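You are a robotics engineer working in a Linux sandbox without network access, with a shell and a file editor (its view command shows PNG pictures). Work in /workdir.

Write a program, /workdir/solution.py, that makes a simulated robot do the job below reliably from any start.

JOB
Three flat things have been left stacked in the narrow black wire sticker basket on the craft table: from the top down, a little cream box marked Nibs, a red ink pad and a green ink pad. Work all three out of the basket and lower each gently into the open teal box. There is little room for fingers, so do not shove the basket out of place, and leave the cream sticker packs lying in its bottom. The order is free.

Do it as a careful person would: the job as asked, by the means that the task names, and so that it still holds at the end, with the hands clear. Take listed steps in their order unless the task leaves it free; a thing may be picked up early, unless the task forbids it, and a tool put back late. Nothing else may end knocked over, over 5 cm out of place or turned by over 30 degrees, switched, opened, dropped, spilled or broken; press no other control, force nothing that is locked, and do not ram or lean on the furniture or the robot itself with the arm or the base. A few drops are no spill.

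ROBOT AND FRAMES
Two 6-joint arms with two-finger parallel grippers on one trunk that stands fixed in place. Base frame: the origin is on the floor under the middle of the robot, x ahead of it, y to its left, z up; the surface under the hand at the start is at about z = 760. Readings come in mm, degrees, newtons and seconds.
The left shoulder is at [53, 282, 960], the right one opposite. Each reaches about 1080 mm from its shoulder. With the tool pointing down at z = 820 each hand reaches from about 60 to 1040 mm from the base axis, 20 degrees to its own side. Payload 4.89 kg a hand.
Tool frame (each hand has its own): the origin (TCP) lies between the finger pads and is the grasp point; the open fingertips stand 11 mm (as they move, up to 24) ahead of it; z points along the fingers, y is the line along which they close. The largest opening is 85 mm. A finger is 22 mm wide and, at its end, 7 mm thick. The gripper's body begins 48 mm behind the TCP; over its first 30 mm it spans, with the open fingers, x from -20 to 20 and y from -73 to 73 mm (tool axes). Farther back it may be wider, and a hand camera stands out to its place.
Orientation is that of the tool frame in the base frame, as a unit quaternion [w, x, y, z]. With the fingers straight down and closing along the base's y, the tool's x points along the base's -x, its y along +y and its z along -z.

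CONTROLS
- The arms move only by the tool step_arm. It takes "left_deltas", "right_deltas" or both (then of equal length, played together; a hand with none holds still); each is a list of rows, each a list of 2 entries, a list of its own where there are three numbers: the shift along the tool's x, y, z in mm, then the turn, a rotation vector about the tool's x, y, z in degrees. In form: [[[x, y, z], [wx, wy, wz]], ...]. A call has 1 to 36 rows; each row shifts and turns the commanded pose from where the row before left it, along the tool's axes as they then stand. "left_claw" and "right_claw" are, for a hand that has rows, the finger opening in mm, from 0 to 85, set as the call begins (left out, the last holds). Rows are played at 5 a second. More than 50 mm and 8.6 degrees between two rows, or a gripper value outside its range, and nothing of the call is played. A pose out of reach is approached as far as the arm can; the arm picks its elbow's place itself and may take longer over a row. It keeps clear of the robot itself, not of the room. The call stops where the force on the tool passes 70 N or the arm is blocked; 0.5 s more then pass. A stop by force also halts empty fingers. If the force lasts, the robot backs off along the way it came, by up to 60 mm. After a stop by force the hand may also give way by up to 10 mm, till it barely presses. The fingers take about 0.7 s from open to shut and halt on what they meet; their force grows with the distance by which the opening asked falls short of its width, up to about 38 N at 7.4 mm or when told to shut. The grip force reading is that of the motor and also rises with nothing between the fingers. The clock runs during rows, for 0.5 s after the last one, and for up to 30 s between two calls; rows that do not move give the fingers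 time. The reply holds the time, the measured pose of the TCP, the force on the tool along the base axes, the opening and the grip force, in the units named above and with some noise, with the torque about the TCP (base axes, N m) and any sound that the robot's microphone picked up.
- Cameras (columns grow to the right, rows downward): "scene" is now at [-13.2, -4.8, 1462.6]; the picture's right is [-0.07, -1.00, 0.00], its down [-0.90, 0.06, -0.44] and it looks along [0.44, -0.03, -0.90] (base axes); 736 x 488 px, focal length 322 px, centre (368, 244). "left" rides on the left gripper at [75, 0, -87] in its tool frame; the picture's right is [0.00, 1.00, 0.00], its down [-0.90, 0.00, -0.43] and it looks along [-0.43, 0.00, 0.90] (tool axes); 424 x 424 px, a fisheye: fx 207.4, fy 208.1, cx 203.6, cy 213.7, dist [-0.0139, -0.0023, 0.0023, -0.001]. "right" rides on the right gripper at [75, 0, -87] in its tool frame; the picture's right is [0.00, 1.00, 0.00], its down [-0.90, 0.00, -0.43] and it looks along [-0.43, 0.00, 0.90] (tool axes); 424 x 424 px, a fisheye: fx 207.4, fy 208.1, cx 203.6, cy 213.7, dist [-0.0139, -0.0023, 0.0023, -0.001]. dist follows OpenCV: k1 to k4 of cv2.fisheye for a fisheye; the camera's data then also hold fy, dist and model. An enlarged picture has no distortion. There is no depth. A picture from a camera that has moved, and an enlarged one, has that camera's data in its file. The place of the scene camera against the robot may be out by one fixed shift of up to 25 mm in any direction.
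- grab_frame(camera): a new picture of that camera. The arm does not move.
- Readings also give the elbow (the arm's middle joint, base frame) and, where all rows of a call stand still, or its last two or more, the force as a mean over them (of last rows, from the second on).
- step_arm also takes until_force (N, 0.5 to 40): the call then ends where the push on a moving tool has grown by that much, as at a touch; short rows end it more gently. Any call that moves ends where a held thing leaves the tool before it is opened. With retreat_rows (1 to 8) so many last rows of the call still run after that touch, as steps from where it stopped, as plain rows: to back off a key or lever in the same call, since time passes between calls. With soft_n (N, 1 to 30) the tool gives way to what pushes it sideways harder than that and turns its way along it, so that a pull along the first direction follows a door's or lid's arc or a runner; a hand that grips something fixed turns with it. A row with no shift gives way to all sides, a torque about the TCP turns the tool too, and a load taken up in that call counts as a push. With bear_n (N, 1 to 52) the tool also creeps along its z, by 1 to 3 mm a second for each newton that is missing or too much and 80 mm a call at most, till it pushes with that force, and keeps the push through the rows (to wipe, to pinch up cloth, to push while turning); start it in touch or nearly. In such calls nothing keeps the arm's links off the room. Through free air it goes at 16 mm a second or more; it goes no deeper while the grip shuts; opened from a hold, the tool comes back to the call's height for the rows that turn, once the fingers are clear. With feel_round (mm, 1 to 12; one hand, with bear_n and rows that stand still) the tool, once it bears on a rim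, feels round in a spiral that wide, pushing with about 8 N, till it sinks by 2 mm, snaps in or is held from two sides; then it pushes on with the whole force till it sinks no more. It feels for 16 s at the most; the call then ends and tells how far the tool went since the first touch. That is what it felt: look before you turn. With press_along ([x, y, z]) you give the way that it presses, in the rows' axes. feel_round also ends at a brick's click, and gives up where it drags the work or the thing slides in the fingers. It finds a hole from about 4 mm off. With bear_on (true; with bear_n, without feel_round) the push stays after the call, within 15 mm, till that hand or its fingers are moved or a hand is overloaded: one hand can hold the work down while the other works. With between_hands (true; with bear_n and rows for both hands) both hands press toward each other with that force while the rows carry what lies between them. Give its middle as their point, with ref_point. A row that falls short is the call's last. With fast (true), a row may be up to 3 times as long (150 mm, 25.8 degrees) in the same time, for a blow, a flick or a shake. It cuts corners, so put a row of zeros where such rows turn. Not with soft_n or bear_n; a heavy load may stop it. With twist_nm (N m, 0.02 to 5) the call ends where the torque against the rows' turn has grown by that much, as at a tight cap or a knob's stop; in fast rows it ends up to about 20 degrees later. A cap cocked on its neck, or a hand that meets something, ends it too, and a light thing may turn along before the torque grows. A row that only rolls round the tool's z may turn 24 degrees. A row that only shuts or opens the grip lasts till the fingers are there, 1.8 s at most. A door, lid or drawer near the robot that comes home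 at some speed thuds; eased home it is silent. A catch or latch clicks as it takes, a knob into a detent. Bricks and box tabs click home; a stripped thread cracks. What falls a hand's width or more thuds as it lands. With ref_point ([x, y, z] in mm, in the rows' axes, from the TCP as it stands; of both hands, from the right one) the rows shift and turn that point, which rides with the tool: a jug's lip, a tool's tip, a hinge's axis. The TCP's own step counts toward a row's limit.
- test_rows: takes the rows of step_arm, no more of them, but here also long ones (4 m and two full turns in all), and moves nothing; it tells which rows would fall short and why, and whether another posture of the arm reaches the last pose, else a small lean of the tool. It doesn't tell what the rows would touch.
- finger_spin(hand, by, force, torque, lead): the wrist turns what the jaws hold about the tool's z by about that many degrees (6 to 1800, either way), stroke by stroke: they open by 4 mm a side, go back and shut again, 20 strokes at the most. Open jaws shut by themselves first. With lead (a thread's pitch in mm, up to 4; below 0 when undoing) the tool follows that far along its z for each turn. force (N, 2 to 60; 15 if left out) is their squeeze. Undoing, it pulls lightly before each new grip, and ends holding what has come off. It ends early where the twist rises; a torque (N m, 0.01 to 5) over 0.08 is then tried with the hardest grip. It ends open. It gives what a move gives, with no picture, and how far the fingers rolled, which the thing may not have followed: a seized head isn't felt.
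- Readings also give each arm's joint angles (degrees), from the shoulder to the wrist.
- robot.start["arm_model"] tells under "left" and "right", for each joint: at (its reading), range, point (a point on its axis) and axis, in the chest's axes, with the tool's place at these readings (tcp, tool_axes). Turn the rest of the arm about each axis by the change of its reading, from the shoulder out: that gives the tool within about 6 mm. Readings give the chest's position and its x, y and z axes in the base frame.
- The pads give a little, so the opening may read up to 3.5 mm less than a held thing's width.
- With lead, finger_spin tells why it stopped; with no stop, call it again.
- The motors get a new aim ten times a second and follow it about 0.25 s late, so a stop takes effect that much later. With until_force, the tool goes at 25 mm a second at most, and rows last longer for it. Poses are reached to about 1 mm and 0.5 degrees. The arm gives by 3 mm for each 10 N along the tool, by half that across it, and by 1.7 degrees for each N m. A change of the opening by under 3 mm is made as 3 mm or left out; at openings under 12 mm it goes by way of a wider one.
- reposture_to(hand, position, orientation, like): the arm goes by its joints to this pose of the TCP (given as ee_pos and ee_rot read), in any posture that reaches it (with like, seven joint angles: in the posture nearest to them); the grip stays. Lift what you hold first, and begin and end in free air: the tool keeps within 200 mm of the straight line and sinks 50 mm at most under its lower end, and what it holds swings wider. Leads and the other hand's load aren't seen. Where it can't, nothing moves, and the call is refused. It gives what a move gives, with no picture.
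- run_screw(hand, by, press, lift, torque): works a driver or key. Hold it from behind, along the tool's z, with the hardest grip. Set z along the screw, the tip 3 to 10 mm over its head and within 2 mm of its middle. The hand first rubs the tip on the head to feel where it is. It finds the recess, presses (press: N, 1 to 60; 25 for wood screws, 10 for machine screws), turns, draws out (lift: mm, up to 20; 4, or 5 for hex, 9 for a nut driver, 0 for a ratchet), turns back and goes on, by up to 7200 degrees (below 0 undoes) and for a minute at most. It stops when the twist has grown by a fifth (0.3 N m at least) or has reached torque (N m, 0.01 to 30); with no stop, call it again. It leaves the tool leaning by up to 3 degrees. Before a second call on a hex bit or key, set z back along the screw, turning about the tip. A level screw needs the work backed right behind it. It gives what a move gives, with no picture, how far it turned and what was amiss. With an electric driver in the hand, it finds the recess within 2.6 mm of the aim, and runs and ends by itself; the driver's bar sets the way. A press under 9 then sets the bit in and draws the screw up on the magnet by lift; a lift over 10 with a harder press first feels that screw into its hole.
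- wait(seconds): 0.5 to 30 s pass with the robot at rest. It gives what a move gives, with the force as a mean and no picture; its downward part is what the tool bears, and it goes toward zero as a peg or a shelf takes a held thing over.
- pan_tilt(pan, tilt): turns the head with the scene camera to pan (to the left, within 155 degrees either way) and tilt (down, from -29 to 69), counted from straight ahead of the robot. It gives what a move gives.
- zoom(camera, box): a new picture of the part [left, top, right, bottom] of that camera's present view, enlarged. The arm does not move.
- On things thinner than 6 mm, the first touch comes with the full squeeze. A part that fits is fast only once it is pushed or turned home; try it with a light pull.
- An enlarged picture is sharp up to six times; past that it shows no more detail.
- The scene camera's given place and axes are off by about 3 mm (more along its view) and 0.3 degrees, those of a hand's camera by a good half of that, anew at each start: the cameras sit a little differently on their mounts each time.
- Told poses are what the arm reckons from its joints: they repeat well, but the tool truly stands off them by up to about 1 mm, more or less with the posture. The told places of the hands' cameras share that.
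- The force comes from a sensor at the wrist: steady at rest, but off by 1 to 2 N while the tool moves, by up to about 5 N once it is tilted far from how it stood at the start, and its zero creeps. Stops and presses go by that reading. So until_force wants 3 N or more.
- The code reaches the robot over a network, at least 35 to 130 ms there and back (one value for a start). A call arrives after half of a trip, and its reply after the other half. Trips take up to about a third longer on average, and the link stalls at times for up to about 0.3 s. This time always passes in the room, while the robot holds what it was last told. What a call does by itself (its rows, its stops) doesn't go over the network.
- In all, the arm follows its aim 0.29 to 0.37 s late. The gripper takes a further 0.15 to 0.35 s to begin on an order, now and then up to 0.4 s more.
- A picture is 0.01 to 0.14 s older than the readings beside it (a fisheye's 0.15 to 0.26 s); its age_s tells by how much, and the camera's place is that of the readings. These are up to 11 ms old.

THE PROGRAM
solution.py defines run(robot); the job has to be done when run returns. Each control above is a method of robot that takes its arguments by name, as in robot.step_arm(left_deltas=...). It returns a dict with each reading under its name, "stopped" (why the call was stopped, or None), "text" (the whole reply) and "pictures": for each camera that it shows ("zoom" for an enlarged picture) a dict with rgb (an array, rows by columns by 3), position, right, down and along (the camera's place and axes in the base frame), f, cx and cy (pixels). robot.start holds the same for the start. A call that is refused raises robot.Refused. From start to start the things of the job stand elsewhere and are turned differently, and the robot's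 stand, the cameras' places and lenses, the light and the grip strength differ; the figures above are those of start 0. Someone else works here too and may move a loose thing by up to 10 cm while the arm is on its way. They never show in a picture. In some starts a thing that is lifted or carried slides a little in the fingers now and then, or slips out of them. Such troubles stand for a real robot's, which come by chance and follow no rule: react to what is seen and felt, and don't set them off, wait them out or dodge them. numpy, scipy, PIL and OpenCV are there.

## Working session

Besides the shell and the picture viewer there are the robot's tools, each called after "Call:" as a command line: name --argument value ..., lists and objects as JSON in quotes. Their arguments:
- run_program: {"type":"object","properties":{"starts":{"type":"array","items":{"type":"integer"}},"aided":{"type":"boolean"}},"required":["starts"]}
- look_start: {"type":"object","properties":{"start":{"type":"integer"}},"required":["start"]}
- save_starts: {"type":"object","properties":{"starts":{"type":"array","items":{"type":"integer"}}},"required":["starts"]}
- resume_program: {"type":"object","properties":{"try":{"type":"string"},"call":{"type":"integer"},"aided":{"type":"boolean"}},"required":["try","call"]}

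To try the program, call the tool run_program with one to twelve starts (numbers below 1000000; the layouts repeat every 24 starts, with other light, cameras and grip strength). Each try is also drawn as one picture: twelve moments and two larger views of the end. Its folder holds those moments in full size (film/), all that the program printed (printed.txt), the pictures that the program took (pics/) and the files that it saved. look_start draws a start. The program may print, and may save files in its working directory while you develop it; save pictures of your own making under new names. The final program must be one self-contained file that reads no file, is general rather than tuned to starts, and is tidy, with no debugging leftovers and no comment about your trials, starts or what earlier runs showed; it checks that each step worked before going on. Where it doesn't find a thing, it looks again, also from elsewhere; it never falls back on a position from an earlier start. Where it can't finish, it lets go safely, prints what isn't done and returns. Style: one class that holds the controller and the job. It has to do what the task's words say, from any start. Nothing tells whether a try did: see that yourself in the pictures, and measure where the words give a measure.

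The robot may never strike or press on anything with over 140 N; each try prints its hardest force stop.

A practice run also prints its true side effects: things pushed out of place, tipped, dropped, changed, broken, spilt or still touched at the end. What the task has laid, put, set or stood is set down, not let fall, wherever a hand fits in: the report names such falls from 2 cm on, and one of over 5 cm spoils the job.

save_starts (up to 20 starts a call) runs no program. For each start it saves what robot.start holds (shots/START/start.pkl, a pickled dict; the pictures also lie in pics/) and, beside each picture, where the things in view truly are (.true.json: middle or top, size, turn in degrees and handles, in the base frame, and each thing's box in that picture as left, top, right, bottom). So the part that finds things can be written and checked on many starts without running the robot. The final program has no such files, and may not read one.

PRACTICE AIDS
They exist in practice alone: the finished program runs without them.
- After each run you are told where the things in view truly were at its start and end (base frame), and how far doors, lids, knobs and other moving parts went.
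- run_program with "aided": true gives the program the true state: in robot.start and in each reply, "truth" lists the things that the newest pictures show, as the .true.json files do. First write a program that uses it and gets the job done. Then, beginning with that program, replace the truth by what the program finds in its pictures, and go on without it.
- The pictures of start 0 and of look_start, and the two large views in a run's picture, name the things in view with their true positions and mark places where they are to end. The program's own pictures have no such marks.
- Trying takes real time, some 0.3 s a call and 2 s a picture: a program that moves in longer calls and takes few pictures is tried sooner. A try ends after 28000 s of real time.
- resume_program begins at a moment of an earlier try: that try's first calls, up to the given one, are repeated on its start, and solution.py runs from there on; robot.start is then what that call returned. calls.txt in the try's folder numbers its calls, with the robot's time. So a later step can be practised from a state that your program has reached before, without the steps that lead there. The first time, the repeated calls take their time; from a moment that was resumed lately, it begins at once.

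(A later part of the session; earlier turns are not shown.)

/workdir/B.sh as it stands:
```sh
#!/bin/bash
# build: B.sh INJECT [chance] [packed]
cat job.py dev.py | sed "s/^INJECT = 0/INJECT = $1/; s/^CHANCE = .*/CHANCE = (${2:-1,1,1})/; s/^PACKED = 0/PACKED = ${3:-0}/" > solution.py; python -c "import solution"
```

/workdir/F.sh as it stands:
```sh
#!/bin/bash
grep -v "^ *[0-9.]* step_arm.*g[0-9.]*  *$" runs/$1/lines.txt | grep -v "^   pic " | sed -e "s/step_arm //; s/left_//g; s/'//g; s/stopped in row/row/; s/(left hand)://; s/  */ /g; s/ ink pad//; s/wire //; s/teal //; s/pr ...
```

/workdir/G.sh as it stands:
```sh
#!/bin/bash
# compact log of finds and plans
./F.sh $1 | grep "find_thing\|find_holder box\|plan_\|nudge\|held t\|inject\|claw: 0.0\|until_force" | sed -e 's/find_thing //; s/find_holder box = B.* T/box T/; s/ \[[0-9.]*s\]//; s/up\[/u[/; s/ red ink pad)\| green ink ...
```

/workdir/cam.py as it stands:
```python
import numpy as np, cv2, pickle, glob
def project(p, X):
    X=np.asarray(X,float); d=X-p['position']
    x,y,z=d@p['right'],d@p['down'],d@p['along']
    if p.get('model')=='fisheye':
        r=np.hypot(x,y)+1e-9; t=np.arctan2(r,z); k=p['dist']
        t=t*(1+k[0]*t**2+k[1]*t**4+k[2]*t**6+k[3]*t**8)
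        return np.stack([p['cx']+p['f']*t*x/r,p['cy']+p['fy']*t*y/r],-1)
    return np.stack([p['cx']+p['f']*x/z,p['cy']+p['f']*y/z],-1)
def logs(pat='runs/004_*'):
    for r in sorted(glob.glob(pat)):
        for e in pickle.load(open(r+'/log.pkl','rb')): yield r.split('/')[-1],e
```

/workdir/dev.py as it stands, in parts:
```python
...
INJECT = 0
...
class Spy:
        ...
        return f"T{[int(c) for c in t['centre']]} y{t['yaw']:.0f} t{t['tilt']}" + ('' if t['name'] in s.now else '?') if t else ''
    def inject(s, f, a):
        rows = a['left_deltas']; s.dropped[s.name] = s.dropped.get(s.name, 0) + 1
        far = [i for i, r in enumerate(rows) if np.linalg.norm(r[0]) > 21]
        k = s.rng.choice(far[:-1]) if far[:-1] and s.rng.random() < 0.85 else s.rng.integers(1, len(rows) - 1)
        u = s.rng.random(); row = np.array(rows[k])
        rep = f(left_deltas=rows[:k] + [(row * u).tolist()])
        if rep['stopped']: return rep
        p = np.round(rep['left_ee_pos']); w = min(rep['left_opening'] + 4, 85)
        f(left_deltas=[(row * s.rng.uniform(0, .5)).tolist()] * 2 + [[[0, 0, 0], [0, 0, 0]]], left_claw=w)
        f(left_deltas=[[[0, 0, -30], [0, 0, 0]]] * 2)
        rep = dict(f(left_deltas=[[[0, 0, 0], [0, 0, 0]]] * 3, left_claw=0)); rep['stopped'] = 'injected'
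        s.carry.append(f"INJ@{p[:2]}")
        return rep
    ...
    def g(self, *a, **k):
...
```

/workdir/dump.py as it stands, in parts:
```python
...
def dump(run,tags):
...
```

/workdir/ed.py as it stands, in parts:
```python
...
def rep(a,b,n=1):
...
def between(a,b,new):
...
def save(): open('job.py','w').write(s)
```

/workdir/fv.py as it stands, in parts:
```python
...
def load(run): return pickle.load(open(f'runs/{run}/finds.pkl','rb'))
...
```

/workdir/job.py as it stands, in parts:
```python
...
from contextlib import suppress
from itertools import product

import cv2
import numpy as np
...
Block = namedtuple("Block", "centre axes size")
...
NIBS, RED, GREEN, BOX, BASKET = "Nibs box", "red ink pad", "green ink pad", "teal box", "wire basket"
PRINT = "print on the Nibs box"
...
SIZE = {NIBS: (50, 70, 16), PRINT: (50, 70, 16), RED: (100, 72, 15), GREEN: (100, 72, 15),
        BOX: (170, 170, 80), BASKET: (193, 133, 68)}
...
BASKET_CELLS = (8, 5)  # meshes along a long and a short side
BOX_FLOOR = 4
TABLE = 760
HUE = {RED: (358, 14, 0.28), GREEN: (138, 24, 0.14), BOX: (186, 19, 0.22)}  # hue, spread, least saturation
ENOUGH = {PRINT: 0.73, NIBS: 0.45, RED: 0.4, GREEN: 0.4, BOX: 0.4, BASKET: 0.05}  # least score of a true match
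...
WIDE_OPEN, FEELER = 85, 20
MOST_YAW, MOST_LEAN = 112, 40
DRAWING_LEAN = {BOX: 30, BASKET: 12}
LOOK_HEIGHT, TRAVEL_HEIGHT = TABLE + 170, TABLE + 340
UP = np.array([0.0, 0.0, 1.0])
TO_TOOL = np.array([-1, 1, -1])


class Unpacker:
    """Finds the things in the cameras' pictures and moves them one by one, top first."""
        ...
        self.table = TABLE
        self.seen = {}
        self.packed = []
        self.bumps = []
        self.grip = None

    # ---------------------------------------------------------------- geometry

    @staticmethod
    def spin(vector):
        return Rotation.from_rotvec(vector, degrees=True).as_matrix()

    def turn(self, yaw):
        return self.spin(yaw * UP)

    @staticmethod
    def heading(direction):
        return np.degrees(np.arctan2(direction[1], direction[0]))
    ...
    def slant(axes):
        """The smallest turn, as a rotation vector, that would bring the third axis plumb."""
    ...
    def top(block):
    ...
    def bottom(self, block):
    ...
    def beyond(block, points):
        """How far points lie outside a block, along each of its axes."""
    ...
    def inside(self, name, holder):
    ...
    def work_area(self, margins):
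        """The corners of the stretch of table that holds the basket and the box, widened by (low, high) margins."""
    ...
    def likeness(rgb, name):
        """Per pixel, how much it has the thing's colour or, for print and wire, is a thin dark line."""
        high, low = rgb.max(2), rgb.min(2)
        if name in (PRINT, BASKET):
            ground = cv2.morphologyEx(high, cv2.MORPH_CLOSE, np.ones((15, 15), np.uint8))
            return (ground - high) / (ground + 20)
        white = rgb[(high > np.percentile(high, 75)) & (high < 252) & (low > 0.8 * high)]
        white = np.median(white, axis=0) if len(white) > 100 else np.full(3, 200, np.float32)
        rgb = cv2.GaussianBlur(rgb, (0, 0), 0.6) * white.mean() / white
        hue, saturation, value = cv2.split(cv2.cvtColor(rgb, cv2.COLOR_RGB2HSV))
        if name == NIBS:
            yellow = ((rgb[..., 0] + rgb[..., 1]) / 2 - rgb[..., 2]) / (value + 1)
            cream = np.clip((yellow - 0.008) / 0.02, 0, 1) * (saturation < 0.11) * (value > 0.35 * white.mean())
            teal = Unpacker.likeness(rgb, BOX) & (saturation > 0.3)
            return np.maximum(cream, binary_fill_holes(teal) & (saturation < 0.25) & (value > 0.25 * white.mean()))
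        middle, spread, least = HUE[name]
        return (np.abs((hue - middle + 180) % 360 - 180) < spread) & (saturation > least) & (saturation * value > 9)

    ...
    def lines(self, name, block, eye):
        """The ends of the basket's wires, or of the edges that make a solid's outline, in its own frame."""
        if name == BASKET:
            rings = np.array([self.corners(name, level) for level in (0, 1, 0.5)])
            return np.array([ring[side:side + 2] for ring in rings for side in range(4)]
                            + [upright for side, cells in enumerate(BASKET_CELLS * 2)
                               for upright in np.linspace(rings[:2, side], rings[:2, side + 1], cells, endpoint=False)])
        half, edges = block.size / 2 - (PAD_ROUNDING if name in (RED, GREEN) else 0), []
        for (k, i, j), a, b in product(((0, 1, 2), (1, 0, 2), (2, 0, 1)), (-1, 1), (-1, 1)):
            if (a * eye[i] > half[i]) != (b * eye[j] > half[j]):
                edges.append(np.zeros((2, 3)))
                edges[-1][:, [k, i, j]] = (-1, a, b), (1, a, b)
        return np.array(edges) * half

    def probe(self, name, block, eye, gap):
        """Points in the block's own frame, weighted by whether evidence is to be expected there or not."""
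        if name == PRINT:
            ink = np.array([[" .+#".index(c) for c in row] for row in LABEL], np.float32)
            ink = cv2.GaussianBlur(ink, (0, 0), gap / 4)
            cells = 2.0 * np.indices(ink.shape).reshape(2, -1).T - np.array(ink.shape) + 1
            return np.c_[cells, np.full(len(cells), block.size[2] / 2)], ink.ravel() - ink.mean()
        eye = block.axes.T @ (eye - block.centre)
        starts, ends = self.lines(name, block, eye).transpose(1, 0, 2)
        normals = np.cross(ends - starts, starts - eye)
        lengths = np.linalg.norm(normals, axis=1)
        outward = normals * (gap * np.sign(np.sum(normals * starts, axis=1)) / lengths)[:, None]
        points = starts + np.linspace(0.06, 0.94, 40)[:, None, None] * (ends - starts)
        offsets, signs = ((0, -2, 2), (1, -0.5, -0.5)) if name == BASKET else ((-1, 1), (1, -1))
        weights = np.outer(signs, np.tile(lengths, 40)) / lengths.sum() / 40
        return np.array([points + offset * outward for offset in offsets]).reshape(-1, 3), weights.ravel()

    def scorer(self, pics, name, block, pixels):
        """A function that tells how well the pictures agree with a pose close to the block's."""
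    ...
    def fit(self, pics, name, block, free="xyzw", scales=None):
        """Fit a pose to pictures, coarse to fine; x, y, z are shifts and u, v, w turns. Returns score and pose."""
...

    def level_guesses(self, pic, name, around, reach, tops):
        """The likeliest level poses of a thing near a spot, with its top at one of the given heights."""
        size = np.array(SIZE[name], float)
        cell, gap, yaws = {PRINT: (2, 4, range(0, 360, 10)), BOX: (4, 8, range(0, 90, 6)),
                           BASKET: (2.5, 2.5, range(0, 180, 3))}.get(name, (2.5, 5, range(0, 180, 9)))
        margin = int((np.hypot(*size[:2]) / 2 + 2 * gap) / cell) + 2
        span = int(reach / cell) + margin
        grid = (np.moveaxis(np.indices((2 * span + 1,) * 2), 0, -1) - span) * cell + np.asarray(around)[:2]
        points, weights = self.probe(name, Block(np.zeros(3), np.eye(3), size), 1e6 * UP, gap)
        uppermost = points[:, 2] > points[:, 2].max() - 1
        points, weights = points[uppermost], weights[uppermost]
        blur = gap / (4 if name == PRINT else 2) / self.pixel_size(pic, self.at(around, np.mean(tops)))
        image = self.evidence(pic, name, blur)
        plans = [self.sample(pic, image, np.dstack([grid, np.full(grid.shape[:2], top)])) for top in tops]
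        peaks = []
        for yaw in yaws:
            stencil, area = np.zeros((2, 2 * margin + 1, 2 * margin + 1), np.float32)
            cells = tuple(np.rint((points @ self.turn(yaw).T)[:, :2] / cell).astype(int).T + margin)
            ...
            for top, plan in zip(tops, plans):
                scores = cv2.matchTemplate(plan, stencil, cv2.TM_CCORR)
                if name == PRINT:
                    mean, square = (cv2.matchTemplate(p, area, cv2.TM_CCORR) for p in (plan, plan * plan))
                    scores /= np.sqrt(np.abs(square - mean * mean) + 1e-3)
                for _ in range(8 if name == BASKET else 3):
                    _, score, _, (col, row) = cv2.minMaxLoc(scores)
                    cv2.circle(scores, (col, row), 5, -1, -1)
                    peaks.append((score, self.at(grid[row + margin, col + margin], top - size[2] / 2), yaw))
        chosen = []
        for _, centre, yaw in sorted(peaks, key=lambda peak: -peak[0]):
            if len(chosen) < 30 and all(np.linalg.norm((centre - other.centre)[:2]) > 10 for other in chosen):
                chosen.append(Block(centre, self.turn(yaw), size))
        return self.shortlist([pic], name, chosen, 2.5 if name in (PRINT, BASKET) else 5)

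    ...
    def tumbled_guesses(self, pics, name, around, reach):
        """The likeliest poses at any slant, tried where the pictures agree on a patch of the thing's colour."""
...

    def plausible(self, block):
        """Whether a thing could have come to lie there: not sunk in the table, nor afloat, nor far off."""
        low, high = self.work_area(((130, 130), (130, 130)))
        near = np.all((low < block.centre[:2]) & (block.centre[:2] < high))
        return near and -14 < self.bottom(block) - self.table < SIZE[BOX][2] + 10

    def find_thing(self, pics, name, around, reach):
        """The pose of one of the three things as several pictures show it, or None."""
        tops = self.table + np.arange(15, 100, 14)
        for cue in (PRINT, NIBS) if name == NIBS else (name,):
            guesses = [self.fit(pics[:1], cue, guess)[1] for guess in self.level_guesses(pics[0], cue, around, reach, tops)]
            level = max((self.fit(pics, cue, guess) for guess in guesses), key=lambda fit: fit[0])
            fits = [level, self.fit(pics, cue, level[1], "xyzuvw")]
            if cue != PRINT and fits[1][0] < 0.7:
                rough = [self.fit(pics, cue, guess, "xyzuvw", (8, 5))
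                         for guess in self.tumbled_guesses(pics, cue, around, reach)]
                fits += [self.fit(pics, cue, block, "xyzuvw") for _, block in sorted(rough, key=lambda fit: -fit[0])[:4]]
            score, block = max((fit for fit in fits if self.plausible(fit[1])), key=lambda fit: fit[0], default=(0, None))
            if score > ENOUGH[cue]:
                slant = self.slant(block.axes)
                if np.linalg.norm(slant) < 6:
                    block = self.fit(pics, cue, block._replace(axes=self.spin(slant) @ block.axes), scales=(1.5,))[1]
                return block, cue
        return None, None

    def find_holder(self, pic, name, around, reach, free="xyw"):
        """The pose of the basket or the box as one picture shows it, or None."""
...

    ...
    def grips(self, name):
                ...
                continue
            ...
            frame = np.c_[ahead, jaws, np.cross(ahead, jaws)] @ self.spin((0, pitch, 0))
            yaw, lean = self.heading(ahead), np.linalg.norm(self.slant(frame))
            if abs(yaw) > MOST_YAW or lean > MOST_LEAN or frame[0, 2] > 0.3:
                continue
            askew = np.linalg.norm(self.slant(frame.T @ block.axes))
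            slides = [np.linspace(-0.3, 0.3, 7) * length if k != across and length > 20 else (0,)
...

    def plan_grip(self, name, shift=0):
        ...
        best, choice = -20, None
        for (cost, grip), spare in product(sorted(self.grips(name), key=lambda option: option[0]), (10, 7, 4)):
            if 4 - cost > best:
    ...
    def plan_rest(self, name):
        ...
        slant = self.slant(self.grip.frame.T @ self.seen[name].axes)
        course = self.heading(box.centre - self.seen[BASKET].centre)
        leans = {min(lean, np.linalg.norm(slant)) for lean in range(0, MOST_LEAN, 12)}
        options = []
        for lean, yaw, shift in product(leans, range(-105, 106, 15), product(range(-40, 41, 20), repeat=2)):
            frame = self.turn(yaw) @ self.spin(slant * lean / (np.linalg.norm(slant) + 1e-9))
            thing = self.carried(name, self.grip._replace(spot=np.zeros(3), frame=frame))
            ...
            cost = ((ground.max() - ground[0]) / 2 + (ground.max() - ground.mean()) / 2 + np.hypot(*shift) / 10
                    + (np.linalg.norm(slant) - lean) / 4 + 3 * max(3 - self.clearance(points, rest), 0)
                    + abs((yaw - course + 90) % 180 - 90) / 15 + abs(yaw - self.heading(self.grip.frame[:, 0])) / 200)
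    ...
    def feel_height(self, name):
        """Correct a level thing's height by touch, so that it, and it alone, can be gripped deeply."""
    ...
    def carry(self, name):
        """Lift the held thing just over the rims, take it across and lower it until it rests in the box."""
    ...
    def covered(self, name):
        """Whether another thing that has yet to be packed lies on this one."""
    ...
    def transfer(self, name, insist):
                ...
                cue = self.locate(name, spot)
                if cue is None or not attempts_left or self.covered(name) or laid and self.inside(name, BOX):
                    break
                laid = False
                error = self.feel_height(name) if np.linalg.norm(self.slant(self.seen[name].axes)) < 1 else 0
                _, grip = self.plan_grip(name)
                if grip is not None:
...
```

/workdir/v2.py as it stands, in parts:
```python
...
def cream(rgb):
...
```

View /workdir/m.png

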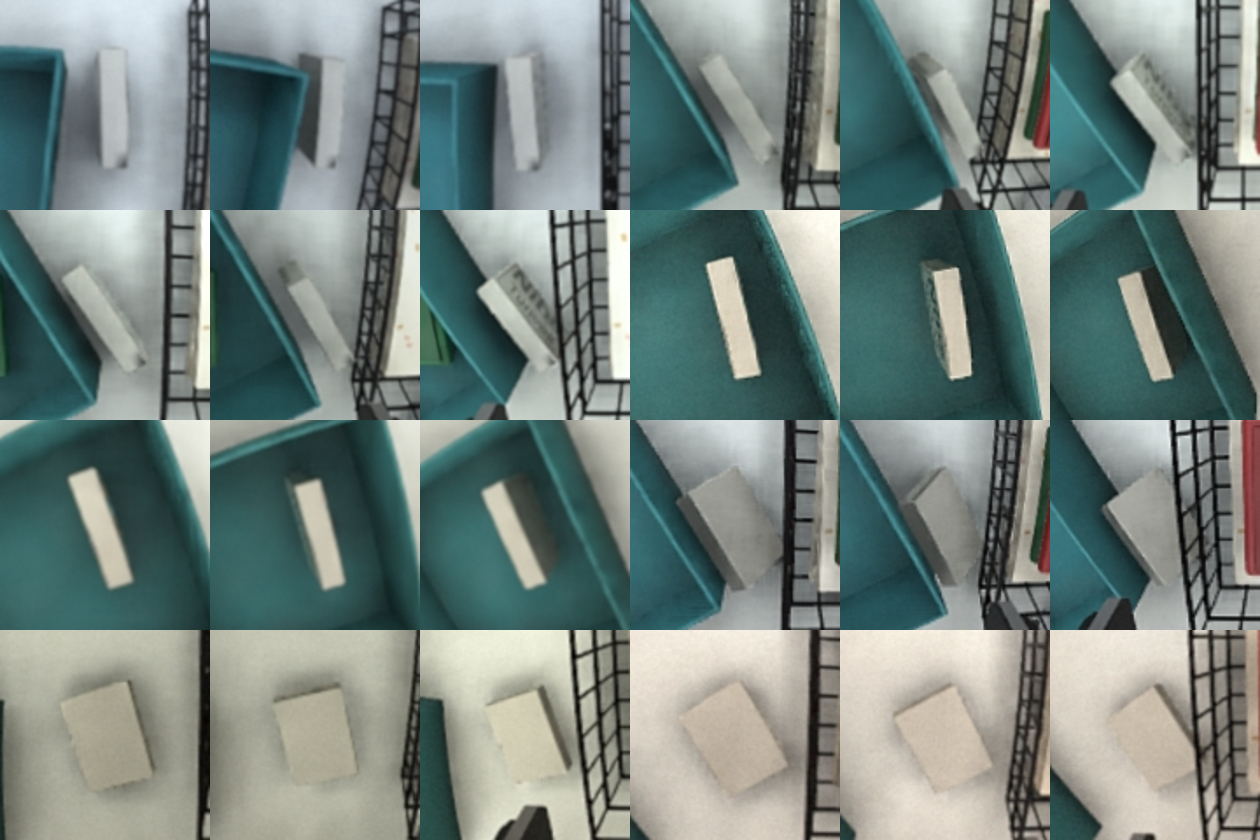

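```bash
cd /workdir; cp job.py job_v3.py; cat > t12.py <<'E'
import sys,importlib,glob,pickle,time,numpy as np,cv2
from multiprocessing import Pool
cv2.setNumThreads(1)
M=importlib.import_module(sys.argv[1]); 
class R: start={}
def cases():
    C=[]
    for p in sorted(glob.glob('runs/*/finds.pkl')):
        run=p.split('/')[1]
        if int(run[:3])>int(sys.argv[2]): continue
        try: F=pickle.load(open(p,'rb'))
        except Exception: continue
        n={}
        for i,f in enumerate(F):
            if f['args'][0]!=M.NIBS or 'tin of nibs' not in f['T']: continue
            t=f['T']['tin of nibs']
            if t['tilt']>5:
                k=tuple(t['centre']); n[k]=n.get(k,0)+1
                if n[k]<=9: C.append((run,i))
    return C
def one(c):
    f=pickle.load(open(f'runs/{c[0]}/finds.pkl','rb'))[c[1]]; t=f['T']['tin of nibs']
    j=M.Unpacker(R); j.seen={n:M.Block(*b) for n,b in f['seen'].items()}; j.table=f.get('table',760)
    t0=time.process_time(); b,cue=j.find_thing(f['pics'],*f['args']); dt=time.process_time()-t0
    d=np.abs(np.array(t['centre'][:2])-f['args'][1][:2]).max(); near=d<f['args'][2]-20
    if b is None: return c,('miss' if near else 'none'),0,0,0,dt,d,t['tilt']
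    e=np.linalg.norm(b.centre-t['centre']); s=j.scorer(f['pics'],cue,b,1.5)(b)
    tilt=np.linalg.norm(j.slant(b.axes)); te=abs(tilt-min(t['tilt'],180-t['tilt']))
    return c,('ok' if e<12 and te<15 else 'rough' if e<35 else 'FALSE'),e,te,s,dt,d,t['tilt']
if __name__=='__main__':
    with Pool(2) as p: out=p.map(one,cases())
    pickle.dump(out,open(f'{sys.argv[1]}.res','wb'))
    from collections import Counter
    print(Counter(o[1] for o in out), 'time',np.mean([o[5] for o in out]).round(1),np.max([o[5] for o in out]).round(1))
    ok=[o for o in out if o[1]=='ok']
    print('ok err',np.percentile([o[2] for o in ok],[50,90]).round(1),'tilt',np.percentile([o[3] for o in ok],[50,90]).round(1),'score',np.percentile([o[4] for o in ok],[0,10,50]).round(2))
    for k in ('miss','rough','FALSE'): print(k,' '.join(f"{o[0][0][1:3]}_{o[0][0][9:]}:{o[0][1]}"+(f"(d{o[6]:.0f},t{o[7]})" if k=='miss' else f"(e{o[2]:.0f},s{o[4]:.2f})") for o in out if o[1]==k))
E
time python t12.py job_v3 38
```

```text
Counter({'ok': 53, 'none': 28, 'miss': 11, 'FALSE': 3}) time 1.8 3.4
ok err [2.4 4.8] tilt [0.2 7.5] score [0.48 0.64 0.75]
miss 19_5:6(d1,t90) 19_5:7(d12,t90) 19_5:11(d8,t90) 19_5:12(d12,t90) 38_59:1(d28,t90) 38_59:2(d28,t90) 38_59:3(d115,t90) 38_59:4(d119,t90) 38_59:5(d28,t90) 38_59:15(d28,t90) 38_59:16(d120,t90)
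rough 
FALSE 19_7:3(e52,s0.81) 19_7:4(e52,s0.76) 38_59:17(e124,s0.55)
real	1m39.454s
user	2m54.077s
sys	0m2.394s
```

```bash
cd /workdir; cat ed.py; python - <<'E'
exec(open('ed.py').read())
rep('''        """The ends of the basket's wires, or of the edges that make a solid's outline, in its own frame."""
''','''        """The ends of the basket's wires, or of the edges round a solid's coloured faces, in its own frame.

        Of the Nibs box, only faces that are lit from above look cream.
        """
''')
rep('''        for (k, i, j), a, b in product(((0, 1, 2), (1, 0, 2), (2, 0, 1)), (-1, 1), (-1, 1)):
            if (a * eye[i] > half[i]) != (b * eye[j] > half[j]):
''','''        facing = block.axes[2] / 0.4 if name == NIBS else eye / half
        for (k, i, j), a, b in product(((0, 1, 2), (1, 0, 2), (2, 0, 1)), (-1, 1), (-1, 1)):
            if (a * facing[i] > 1) != (b * facing[j] > 1):
''')
rep('''        outward = normals * (gap * np.sign(np.sum(normals * starts, axis=1)) / lengths)[:, None]
''','''        sides = np.sign(np.sum(normals * (starts - (starts + ends).mean(0) / 2), axis=1))
        outward = normals * (gap * sides / lengths)[:, None]
''')
rep('''    def level_guesses(self, pic, name, around, reach, tops):
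        """The likeliest level poses of a thing near a spot, with its top at one of the given heights."""
        size = np.array(SIZE[name], float)
''','''    def level_guesses(self, pic, name, around, reach, tops, tipped=(0, 0, 0)):
        """The likeliest level poses of a thing near a spot, with its top at one of the given heights."""
        model = Block(np.zeros(3), self.spin(tipped), np.array(SIZE[name], float))
''')
rep('''        margin = int((np.hypot(*size[:2]) / 2 + 2 * gap) / cell) + 2
''','''        margin = int((np.hypot(*model.size[:2]) / 2 + 2 * gap) / cell) + 2
''')
rep('''        points, weights = self.probe(name, Block(np.zeros(3), np.eye(3), size), 1e6 * UP, gap)
''','''        points, weights = self.probe(name, model, 1e6 * UP, gap)
        points = points @ model.axes.T
''')
rep('''top - size[2] / 2), yaw))''','''top - self.top(model)), yaw))''')
rep('''Block(centre, self.turn(yaw), size))''','''Block(centre, self.turn(yaw) @ model.axes, model.size))''')
rep('''            guesses = [self.fit(pics[:1], cue, guess)[1] for guess in self.level_guesses(pics[0], cue, around, reach, tops)]
''','''            guesses = [self.fit(pics[:1], cue, guess)[1] for tipped in (ON_ANY_SIDE if cue == NIBS else ON_ANY_SIDE[:1])
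                       for guess in self.level_guesses(pics[0], cue, around, reach, tops, tipped)]
''')
rep('''BOX_FLOOR = 4
''','''ON_ANY_SIDE = ((0, 0, 0), (0, 90, 0), (90, 0, 0))
BOX_FLOOR = 4
''')
save()
E
python t12.py job 38
```

```text
s=open('job.py').read()
def rep(a,b,n=1):
    global s
    assert s.count(a)==n,(a,s.count(a)); s=s.replace(a,b)
def between(a,b,new):
    global s
    i=s.index(a); j=s.index(b,i); s=s[:i]+new+s[j:]
def save(): open('job.py','w').write(s)
Counter({'ok': 54, 'none': 27, 'rough': 6, 'FALSE': 4, 'miss': 4}) time 2.5 4.4
ok err [2.9 5.7] tilt [4.2 8. ] score [0.46 0.57 0.67]
miss 19_5:22(d102,t32) 38_59:3(d115,t90) 38_59:5(d28,t90) 38_59:16(d120,t90)
rough 18_7:1(e3,s0.67) 18_7:3(e3,s0.71) 18_7:7(e2,s0.73) 19_5:23(e7,s0.61) 19_8:5(e3,s0.71) 27_8:1(e7,s0.68)
FALSE 18_7:4(e344,s0.50) 19_7:3(e51,s0.69) 19_7:4(e52,s0.68) 38_59:17(e123,s0.56)
```

```bash
cd /workdir; sed -e 's/(value > 0.35 \* white.mean())/(value > 0.6 * white.mean())/; s/(value > 0.25 \* white.mean())/(value > 0.6 * white.mean())/' job.py > ja.py; python t12.py ja 38; sed -e 's/key=lambda fit: fit\[0\], default=(0, None))$/key=lambda fit: fit[0] + 0.06 * (fit is fits[0]), default=(0, None))/' ja.py > jb.py; diff ja.py jb.py | wc -l; python t12.py jb 38
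```

```text
Counter({'ok': 57, 'none': 27, 'rough': 5, 'miss': 4, 'FALSE': 2}) time 2.1 3.7
ok err [3.7 7. ] tilt [0.7 9.2] score [0.55 0.64 0.73]
miss 19_5:22(d102,t32) 19_5:23(d2,t32) 38_59:3(d115,t90) 38_59:5(d28,t90)
rough 27_8:1(e13,s0.82) 38_53:1(e7,s0.47) 38_53:9(e5,s0.48) 38_59:14(e11,s0.60) 38_59:17(e14,s0.23)
FALSE 19_7:3(e51,s0.69) 19_7:4(e52,s0.73)
8
Counter({'ok': 57, 'none': 27, 'rough': 5, 'miss': 4, 'FALSE': 2}) time 2.2 4.3
ok err [3.4 6.6] tilt [0.  0.1] score [0.53 0.64 0.72]
miss 19_5:22(d102,t32) 19_5:23(d2,t32) 38_59:3(d115,t90) 38_59:5(d28,t90)
rough 27_8:1(e13,s0.82) 38_53:1(e7,s0.47) 38_53:9(e6,s0.48) 38_59:14(e11,s0.60) 38_59:17(e14,s0.23)
FALSE 19_7:3(e51,s0.67) 19_7:4(e52,s0.70)
```

```bash
cd /workdir; sed -e 's|facing = block.axes\[2\] / 0.4 if name == NIBS else|facing = block.axes[2] / 0.4 if name == NIBS and abs(block.axes[2, 2]) < 0.3 else|' job.py > ja.py; python t12.py ja 38; sed -e 's/(value > 0.35 \* white.mean())/(value > 0.5 * white.mean())/; s/(value > 0.25 \* white.mean())/(value > 0.5 * white.mean())/' ja.py > jb.py; python t12.py jb 38
```

```text
Counter({'ok': 60, 'none': 27, 'FALSE': 4, 'miss': 3, 'rough': 1}) time 2.3 4.2
ok err [2.9 5.5] tilt [0.6 8.3] score [0.47 0.62 0.72]
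miss 38_59:3(d115,t90) 38_59:5(d28,t90) 38_59:16(d120,t90)
rough 19_5:8(e9,s0.50)
FALSE 18_7:4(e344,s0.50) 19_7:3(e52,s0.81) 19_7:4(e52,s0.76) 38_59:17(e124,s0.55)
Counter({'ok': 52, 'none': 28, 'rough': 7, 'miss': 5, 'FALSE': 3}) time 2.2 4.2
ok err [3.2 5.4] tilt [ 5.8 12.8] score [0.46 0.63 0.72]
miss 19_5:22(d102,t32) 38_53:9(d1,t131) 38_59:3(d115,t90) 38_59:5(d28,t90) 38_59:16(d120,t90)
rough 18_2:1(e4,s0.70) 18_2:3(e5,s0.72) 18_7:3(e7,s0.86) 19_5:13(e11,s0.50) 19_7:1(e5,s0.71) 27_8:1(e9,s0.73) 38_53:1(e4,s0.62)
FALSE 19_7:3(e52,s0.81) 19_7:4(e52,s0.74) 38_59:17(e130,s0.55)
```

```bash
cd /workdir; python - <<'E'
exec(open('ed.py').read())
rep('''        Of the Nibs box, only faces that are lit from above look cream.
''','''        Of the Nibs box standing on edge, only the face that is lit from above looks cream.
''')
rep('''block.axes[2] / 0.4 if name == NIBS else''','''block.axes[2] / 0.4 if name == NIBS and abs(block.axes[2, 2]) < 0.3 else''')
between('''    def plausible(self, block):''','''    def find_holder(''','''    def plausible(self, cue, block):
        """Whether a thing could have come to lie there: not sunk, nor afloat, nor far off, nor among the stickers."""
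        low, high = self.work_area(((130, 130), (130, 130)))
        near = np.all((low < block.centre[:2]) & (block.centre[:2] < high))
        among_stickers = (cue == NIBS and block.centre[2] < self.table + STICKER_PILE
                          and self.beyond(self.seen[BASKET], block.centre).max() < 0)
        return near and not among_stickers and -14 < self.bottom(block) - self.table < SIZE[BOX][2] + 10

    def find_thing(self, pics, name, around, reach):
        """The pose of one of the three things as several pictures show it and the cue that told it, or Nones."""
        tops = self.table + np.arange(15, 100, 14)
        for cue in (PRINT, NIBS) if name == NIBS else (name,):
            guesses = [self.fit(pics[:1], cue, guess)[1] for tipped in (ON_ANY_SIDE if cue == NIBS else ON_ANY_SIDE[:1])
                       for guess in self.level_guesses(pics[0], cue, around, reach, tops, tipped)]
            level = max((self.fit(pics, cue, guess) for guess in guesses), key=SCORE)
            fits = [level, self.fit(pics, cue, level[1], "xyzuvw")]
            if cue != PRINT and fits[1][0] < 0.7:
                rough = [self.fit(pics, cue, guess, "xyzuvw", (8, 5))
                         for guess in self.tumbled_guesses(pics, cue, around, reach)]
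                fits += [self.fit(pics, cue, block, "xyzuvw") for _, block in sorted(rough, key=SCORE)[-4:]]
            score, block = max((fit for fit in fits if self.plausible(cue, fit[1])), key=SCORE, default=(0, None))
            if score > ENOUGH[cue]:
                slant = self.slant(block.axes)
                if np.linalg.norm(slant) < 6:
                    block = self.fit(pics, cue, block._replace(axes=self.spin(slant) @ block.axes), scales=(1.5,))[1]
                return block, cue
        return None, None

''')
rep('''BOX_FLOOR = 4
''','''BOX_FLOOR, STICKER_PILE = 4, 34
''')
rep('''from itertools import product
''','''from itertools import product
from operator import itemgetter
''')
rep('''TO_TOOL = np.array([-1, 1, -1])
''','''TO_TOOL = np.array([-1, 1, -1])
SCORE = itemgetter(0)
''')
s=s.replace('key=lambda fit: fit[0]','key=SCORE').replace('key=lambda option: option[0]','key=SCORE').replace('sorted(peaks, key=lambda peak: -peak[0])','sorted(peaks, key=SCORE, reverse=True)')
save()
E
grep -n "lambda" job.py; python t12.py job 38; ./B.sh 0 0,0,0 0; grep -n "" runs/038_start59/calls.txt | sed -n 28,36p
```

```text
338:            best = minimize(lambda values: -score(moved(block, values)), simplex[0], method="Nelder-Mead",
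380:        return sorted(blocks, key=lambda block: -self.scorer(pics, name, block, pixels)(block))[:5]
639:                    key=lambda frame: min(self.clearance(walls, Grip(block.centre + reach * UP, frame, 0, FEELER)), 5))
Counter({'ok': 60, 'none': 27, 'miss': 4, 'FALSE': 3, 'rough': 1}) time 2.2 3.6
ok err [2.9 5.5] tilt [0.6 8.3] score [0.47 0.62 0.72]
miss 38_59:3(d115,t90) 38_59:5(d28,t90) 38_59:16(d120,t90) 38_59:17(d111,t90)
rough 19_5:8(e9,s0.50)
FALSE 18_7:4(e344,s0.50) 19_7:3(e52,s0.81) 19_7:4(e52,s0.76)
28:28 44.6 s step_arm
29:29 47.3 s step_arm
30:30 50.2 s step_arm
31:31 50.2 s grab_frame
32:32 51.5 s step_arm
33:33 51.6 s grab_frame
34:34 53.0 s step_arm
35:35 53.1 s grab_frame
36:36 56.7 s step_arm
```

Call:
resume_program --try "038_start59" --call 29 --aided true

```text
start 59: the program ran to its end; ended at 240 s after 134 calls; force stops 0; side effects: none; picture: runs/039_start59/film.png
truly, at the start (base frame, mm): tin of nibs middle [370.0, 130.0, 830.0], turned 90.0 degrees; open gift box middle [410.0, -109.0, 800.0], turned -98.0 degrees; red ink pad middle [370.0, 130.0, 814.0], turned -180.0 degrees; green ink pad middle [370.0, 130.0, 799.0], turned -180.0 degrees; thick notebook middle [655.0, -35.0, 877.0], turned 100.0 degrees; corner rounder lever middle [404.0, -404.0, 1082.0], turned to -0.0 degrees (shut 0.0, open 82.0); corner rounder ram middle [422.0, -450.0, 987.0], slid to -0.0 (shut 0.0, open 70.0); sage notebook middle [600.0, 114.0, 864.0], turned 128.0 degrees; sage notebook middle [620.0, 129.0, 864.0], turned 128.0 degrees; sage notebook middle [610.0, 121.0, 864.0], turned 128.0 degrees; corner rounder die middle [422.0, -450.0, 872.0], slid to -0.0 (shut 0.0, open 34.0); box of push pins middle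 [510.0, 160.0, 787.0], turned 95.0 degrees; memo pad middle [750.0, -390.0, 764.0], turned 86.0 degrees; wire easel middle [611.0, 122.0, 825.0], turned 128.0 degrees; corner rounder middle [419.0, -450.0, 869.0], turned 90.0 degrees
truly, at the end (base frame, mm): tin of nibs middle [412.0, -92.0, 789.0], turned -1.0 degrees; open gift box middle [410.0, -109.0, 800.0], turned -98.0 degrees; red ink pad middle [412.0, -88.0, 821.0], turned 90.0 degrees; green ink pad middle [413.0, -86.0, 836.0], turned 90.0 degrees; wire basket middle [375.0, 131.0, 795.0], turned 90.0 degrees; sage notebook middle [600.0, 114.0, 864.0], turned 128.0 degrees; sticker pack middle [375.0, 133.0, 785.0], turned 90.0 degrees; thick notebook middle [655.0, -35.0, 877.0], turned 100.0 degrees; sage notebook middle [610.0, 121.0, 864.0], turned 128.0 degrees; sticker pack middle [375.0, 133.0, 771.0], turned 87.0 degrees; sage notebook middle [620.0, 129.0, 864.0], turned 128.0 degrees; corner rounder lever middle [404.0, -404.0, 1082.0], turned to -0.0 degrees (shut 0.0, open 82.0); box of push pins middle [510.0, 160.0, 787.0], turned 95.0 degrees; wire easel middle [611.0, 122.0, 825.0], turned 128.0 degrees; corner rounder ram middle [422.0, -450.0, 987.0], slid to -0.0 (shut 0.0, open 70.0); eyelet setter lever middle [394.0, -634.0, 1068.0], turned to -0.0 degrees (shut 0.0, open 82.0)
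truly, parts that move: corner rounder lever turns from 0 (shut) to 82 (open) degrees: -0 at the start, -0 to -0 on the way, -0 at the end; corner rounder ram slides from 0 (shut) to 70 (open) mm: -0 at the start, -0 to -0 on the way, -0 at the end; corner rounder die slides from 0 (shut) to 34 (open) mm: -0 at the start, -0 to -0 on the way, -0 at the end; eyelet setter lever turns from 0 (shut) to 82 (open) degrees: -0 at the start, -0 to -0 on the way, -0 at the end; eyelet setter ram slides from 0 (shut) to 70 (open) mm: -0 at the start, -0 to -0 on the way, -0 at the end
red ink pad: it slipped from the fingers; looking again
red ink pad: a finger met something on the way down; looking again
All three things lie in the teal box.
t 239.8 | t | r LEFT@[370. 133. 876.] | r | g
```

```bash
cd /workdir; ./G.sh 039_start59 170 | grep -v "^ box" | sed -e 's/F\[[^]]*\]//' | cut -c1-150
```

```text
 Nibs box (None None) T[365, 12, 785] y1 t90
 Nibs box (B[365.2 14. 780.9] y91.2 t90 u[-1. 0. 0.]) s0.63 T[365, 12, 785] y1 t90
 Nibs box (B[365.6 10.3 778.8] y-102.3 t81 u[-0.99 0.04 -0.16]) s0.52 T[365, 12, 785] y1 t90
 grip Nibs box (10.44 G[365.8 11.1 784.1] y-87 z[0.04 0. 1. ] w70.0 o80.0)
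 99.8 claw: 0.0} -> [365.8, 11.3, 783.9]  o71.2 g33.2 rel[0.2 0.7 1.1] tilt90
 rest Nibs box G[413.1 -87.6 792.3] y-90 z[-0. 0.21 0.98] w70.0 o79.0
 106.3 f3.5} -> [412.2, -88.1, 789.2]  o70.4 g30.2 row 8 rel[-0.2 1.1 1.8] tilt102
 Nibs box (B[412.2 -89.8 793. ] y79.3 t88 u[-1. 0.01 -0.03]) s0.59 T[412, -92, 789] y0 t90
 red (B[369.8 132.4 812.9] y0.0 t0 u[-0. 0. 1.]) s0.83 T[370, 130, 814] y180 t0
 129.1 f3} -> [369.0, 132.0, 845.3]  o20.4 g0.1 row 15 
 grip red (13.2 G[369.8 132.4 820.5] y0 z[ 0. -0. 1.] w72.0 o82.0)
 138.9 claw: 0.0} -> [369.8, 132.4, 820.5]  o72.0 g32.4 rel[ 0.2 -0.4 -6.5] tilt0
 rest red G[412.6 -86.5 833.6] y90 z[0. 0. 1.] w72.0 o81.0
 140.8 } -> [370.0, 132.7, 875.5]  o27.6 g1.7 row 6 the held t 
 red (B[369.9 136.9 813.7] y3.2 t0 u[-0. 0. 1.]) s0.84 T[371, 135, 814] y-177 t0
 154.9 f3} -> [370.2, 136.4, 845.3]  o19.6 g0.5 row 14 
 grip red (12.27 G[369.9 136.9 820.5] y3 z[ 0. -0. 1.] w72.0 o79.0)
 162.4 f5} -> [369.8, 136.5, 834.6]  o79.6 g0.0 row 13 
 red (B[370.2 138.7 813.7] y3.2 t0 u[-0. 0. 1.]) s0.81 T[371, 137, 814] y-177 t0
 174.2 f3} -> [369.9, 139.0, 845.4]  o20.4 g0.1 row 14 
 grip red (11.67 G[350.3 137.6 820.6] y3 z[ 0. -0. 1.] w72.0 o79.0)
 184.1 claw: 0.0} -> [350.7, 137.6, 819.4]  o72.0 g32.7 rel[20.3 0.4 -5.4] tilt0
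 rest red G[412.5 -67.3 832.8] y-90 z[0. 0. 1.] w72.0 o81.0
 190.9 f3.5} -> [411.9, -67.9, 826.5]  o72.0 g31.9 row 9 rel[ 0.1 -20.1 -4.5] tilt0
 red (B[411.7 -86.1 821.1] y90.1 t0 u[ 0. -0. 1.]) s0.85 T[412, -88, 821] y90 t0
 green (B[370.8 138.4 796.2] y-0.1 t0 u[-0. -0. 1.]) s0.86 T[370, 136, 799] y179 t0
 212.3 f3} -> [370.9, 137.8, 830.3]  o20.0 g0.1 row 19 
 grip green (9.13 G[370.8 138.4 806.7] y-0 z[0. 0. 1.] w72.0 o76.0)
 222.1 claw: 0.0} -> [371.0, 138.6, 807.2]  o72.0 g32.8 rel[ 0. -0.6 -8.2] tilt0
 rest green G[412.3 -86.1 844.9] y-90 z[0. 0. 1.] w72.0 o81.0
 229.1 f3.5} -> [412.5, -87.0, 844.0]  o72.0 g32.6 row 8 rel[ 0.5 1. -7. ] tilt0
 green (B[413.1 -84. 836.3] y90.1 t0 u[-0. 0. 1.]) s0.79 T[413, -86, 836] y90 t0
```

```bash
cd /workdir; cat > t13.py <<'E'
from fv import *
import glob,re
rows=[]
for p in sorted(glob.glob('runs/0[123]*/finds.pkl')):
    run=p.split('/')[1]
    if int(run[:3])<15: continue
    F=load(run)
    if not F or F[0]['args'][0]!=NIBS or not F[0]['got'] or 'tin of nibs' not in F[0]['T']: continue
    f=F[0]; t=f['T']['tin of nibs']
    if t['centre'][2]!=830: continue
    e=f['got'][0]-t['centre']; eb=f['seen'][BASKET][0]-f['T']['wire basket']['centre']
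    r=[g for g in F if g['args'][0]==RED and g['got'] and g['T']['red ink pad']['centre'][2]==814]
    er=r[0]['got'][0]-r[0]['T']['red ink pad']['centre'] if r else np.full(3,np.nan)
    rows.append(np.r_[e,eb,er,t['centre'][:2],int(run[9:])])
A=np.array(rows); np.set_printoptions(precision=1,suppress=True,linewidth=150)
print(len(A)); print('tin xyz | basket xyz | red xyz'); print(np.nanmean(A,0)[:9]); print(np.nanstd(A,0)[:9])
for s in sorted(set(A[:,-1])): print(int(s),A[A[:,-1]==s][:,1].round(1), A[A[:,-1]==s][0,9:11])
E
python t13.py
```

```text
28
tin xyz | basket xyz | red xyz
[-0.2  0.3 -2.6 -0.  -0.1 -0.5 -0.9  0.6 -1.7]
[1.  0.9 2.5 0.9 0.9 2.2 1.  0.9 1.3]
0 [-0.2] [370. 180.]
1 [1.2 2. ] [370. 130.]
2 [1.1] [370. 180.]
3 [1.3] [320. 130.]
4 [0.7] [370.  80.]
5 [ 0.1 -0.2  0.3] [320. 130.]
6 [0.5] [320. 130.]
7 [-0.5 -0.1] [320. 130.]
8 [-0.7 -0.1] [320. 130.]
9 [1.1] [320. 130.]
10 [-0.8 -0.9] [320. 130.]
11 [-0.7] [370. 130.]
30 [1.6] [320. 130.]
35 [1.4] [370. 130.]
48 [-0.4] [370. 180.]
50 [0.4] [370. 180.]
52 [-0.5] [370.  80.]
53 [-0.3] [320. 130.]
54 [-0.4] [320. 130.]
55 [1.1] [320. 130.]
57 [-0.5] [320. 130.]
59 [1.9] [370. 130.]
```

```bash
cd /workdir; python - <<'E'
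exec(open('ed.py').read())
rep('''    @staticmethod
    def top(block):''','''    def tilt(self, axes):
        return np.linalg.norm(self.slant(axes))

    @staticmethod
    def top(block):''')
rep('''                slant = self.slant(block.axes)
                if np.linalg.norm(slant) < 6:
                    block = self.fit(pics, cue, block._replace(axes=self.spin(slant) @ block.axes), scales=(1.5,))[1]
''','''                if self.tilt(block.axes) < 6:
                    block = block._replace(axes=self.spin(self.slant(block.axes)) @ block.axes)
                    block = self.fit(pics, cue, block, scales=(1.5,))[1]
''')
rep('''np.linalg.norm(self.slant(frame))''','''self.tilt(frame)''')
rep('''np.linalg.norm(self.slant(frame.T @ block.axes))''','''self.tilt(frame.T @ block.axes)''')
rep('''np.linalg.norm(self.slant(self.seen[name].axes)) < 1''','''self.tilt(self.seen[name].axes) < 1''')
rep('''        course = self.heading(box.centre - self.seen[BASKET].centre)
        leans = {min(lean, np.linalg.norm(slant)) for lean in range(0, MOST_LEAN, 12)}
''','''        askew, course = np.linalg.norm(slant), self.heading(box.centre - self.seen[BASKET].centre)
        leans = {min(lean, askew) for lean in range(-36 if askew > ON_EDGE else 0, MOST_LEAN, 12)}
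''')
rep('''slant * lean / (np.linalg.norm(slant) + 1e-9)''','''slant * lean / (askew + 1e-9)''')
rep('''(np.linalg.norm(slant) - lean) / 4 + 3''','''self.tilt(thing.axes) / 4 + 10 * (self.tilt(thing.axes) > ON_EDGE)
                    + 3''')
rep('''MOST_YAW, MOST_LEAN = 112, 40
''','''MOST_YAW, MOST_LEAN = 112, 40
ON_EDGE = 68  # the tilt from which a thing stays standing when it is let go
''')
rep('''                if cue is None or not attempts_left or self.covered(name) or laid and self.inside(name, BOX):
                    break
                laid = False
                error = self.feel_height(name) if self.tilt(self.seen[name].axes) < 1 else 0
''','''                if cue is None or not attempts_left or self.covered(name):
                    break
                tilt = self.tilt(self.seen[name].axes)
                if laid and tilt < ON_EDGE and self.inside(name, BOX):
                    break
                laid = False
                error = self.feel_height(name) if tilt < 1 else 0
''')
rep('''name == NIBS and abs(block.axes[2, 2]) < 0.3''','''name == NIBS and self.tilt(block.axes) > ON_EDGE''')
save()
E
./B.sh 0 0,0,0 0
```

```text
(no output)
```

Call:
resume_program --try "038_start59" --call 29 --aided true

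```text
start 59: the program ran to its end; ended at 211 s after 111 calls; force stops 0; side effects: none; picture: runs/040_start59/film.png
truly, at the start (base frame, mm): tin of nibs middle [370.0, 130.0, 830.0], turned 90.0 degrees; open gift box middle [410.0, -109.0, 800.0], turned -98.0 degrees; red ink pad middle [370.0, 130.0, 814.0], turned -180.0 degrees; green ink pad middle [370.0, 130.0, 799.0], turned -180.0 degrees; thick notebook middle [655.0, -35.0, 877.0], turned 100.0 degrees; corner rounder lever middle [404.0, -404.0, 1082.0], turned to -0.0 degrees (shut 0.0, open 82.0); corner rounder ram middle [422.0, -450.0, 987.0], slid to -0.0 (shut 0.0, open 70.0); sage notebook middle [600.0, 114.0, 864.0], turned 128.0 degrees; sage notebook middle [620.0, 129.0, 864.0], turned 128.0 degrees; sage notebook middle [610.0, 121.0, 864.0], turned 128.0 degrees; corner rounder die middle [422.0, -450.0, 872.0], slid to -0.0 (shut 0.0, open 34.0); box of push pins middle [510.0, 160.0, 787.0], turned 95.0 degrees; memo pad middle [750.0, -390.0, 764.0], turned 86.0 degrees; wire easel middle [611.0, 122.0, 825.0], turned 128.0 degrees; corner rounder middle [419.0, -450.0, 869.0], turned 90.0 degrees
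truly, at the end (base frame, mm): tin of nibs middle [410.0, -90.0, 772.0], turned 180.0 degrees; open gift box middle [410.0, -112.0, 800.0], turned -97.0 degrees; red ink pad middle [410.0, -109.0, 787.0], turned -90.0 degrees; green ink pad middle [409.0, -111.0, 802.0], turned -90.0 degrees; thick notebook middle [655.0, -35.0, 877.0], turned 100.0 degrees; wire basket middle [375.0, 128.0, 795.0], turned 90.0 degrees; sticker pack middle [375.0, 130.0, 785.0], turned 91.0 degrees; sage notebook middle [600.0, 114.0, 864.0], turned 128.0 degrees; sticker pack middle [375.0, 130.0, 771.0], turned 88.0 degrees; sage notebook middle [610.0, 121.0, 864.0], turned 128.0 degrees; corner rounder lever middle [404.0, -404.0, 1082.0], turned to -0.0 degrees (shut 0.0, open 82.0); sage notebook middle [620.0, 129.0, 864.0], turned 128.0 degrees; box of push pins middle [510.0, 160.0, 787.0], turned 95.0 degrees; wire easel middle [611.0, 122.0, 825.0], turned 128.0 degrees; corner rounder ram middle [422.0, -450.0, 987.0], slid to -0.0 (shut 0.0, open 70.0); eyelet setter lever middle [394.0, -634.0, 1068.0], turned to -0.0 degrees (shut 0.0, open 82.0)
truly, parts that move: corner rounder lever turns from 0 (shut) to 82 (open) degrees: -0 at the start, -0 to -0 on the way, -0 at the end; corner rounder ram slides from 0 (shut) to 70 (open) mm: -0 at the start, -0 to -0 on the way, -0 at the end; corner rounder die slides from 0 (shut) to 34 (open) mm: -0 at the start, -0 to -0 on the way, -0 at the end; eyelet setter lever turns from 0 (shut) to 82 (open) degrees: -0 at the start, -0 to -0 on the way, -0 at the end; eyelet setter ram slides from 0 (shut) to 70 (open) mm: -0 at the start, -0 to -0 on the way, -0 at the end
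Nibs box: it is no longer where it was; looking again
All three things lie in the teal box.
t 210.5 | t | r | g
```

```bash
cd /workdir; python - <<'E'
s=open('dev.py').read()
s=s.replace('''    def inject(s, f, a):
''','''    def shove(s, f, a):
        s.dropped[s.name] = s.dropped.get(s.name, 0) + 1
        w = min(s.rep['left_opening'] + 3.2, 85); Z = [[0, 0, 0], [0, 0, 0]]
        sh = [s.rng.uniform(-30, 30), s.rng.choice([s.rng.uniform(8, 22), s.rng.uniform(-30, -18)]), 0]; yaw = s.rng.uniform(-8, 8)
        up = {NIBS: 10, RED: 27, GREEN: 41}[s.name]
        f(left_deltas=[[[0, 0, -up], [0, 0, 0]], [sh, [0, 0, 0]], [[0, 0, 0], [0, 0, yaw]]])
        f(left_deltas=[Z] * 3, left_claw=w)
        f(left_deltas=[[[0, 0, -30], [0, 0, 0]]] * 2)
        rep = dict(f(left_deltas=[Z] * 3, left_claw=0)); rep['stopped'] = 'injected'
        s.carry.append(f"SHOVE{np.round(sh[:2])}")
        return rep
    def inject(s, f, a):
        if INJECT >= 100: return s.shove(f, a)
''')
open('dev.py','w').write(s)
E
./B.sh 100 0,1,1 0
```

```text
(no output)
```

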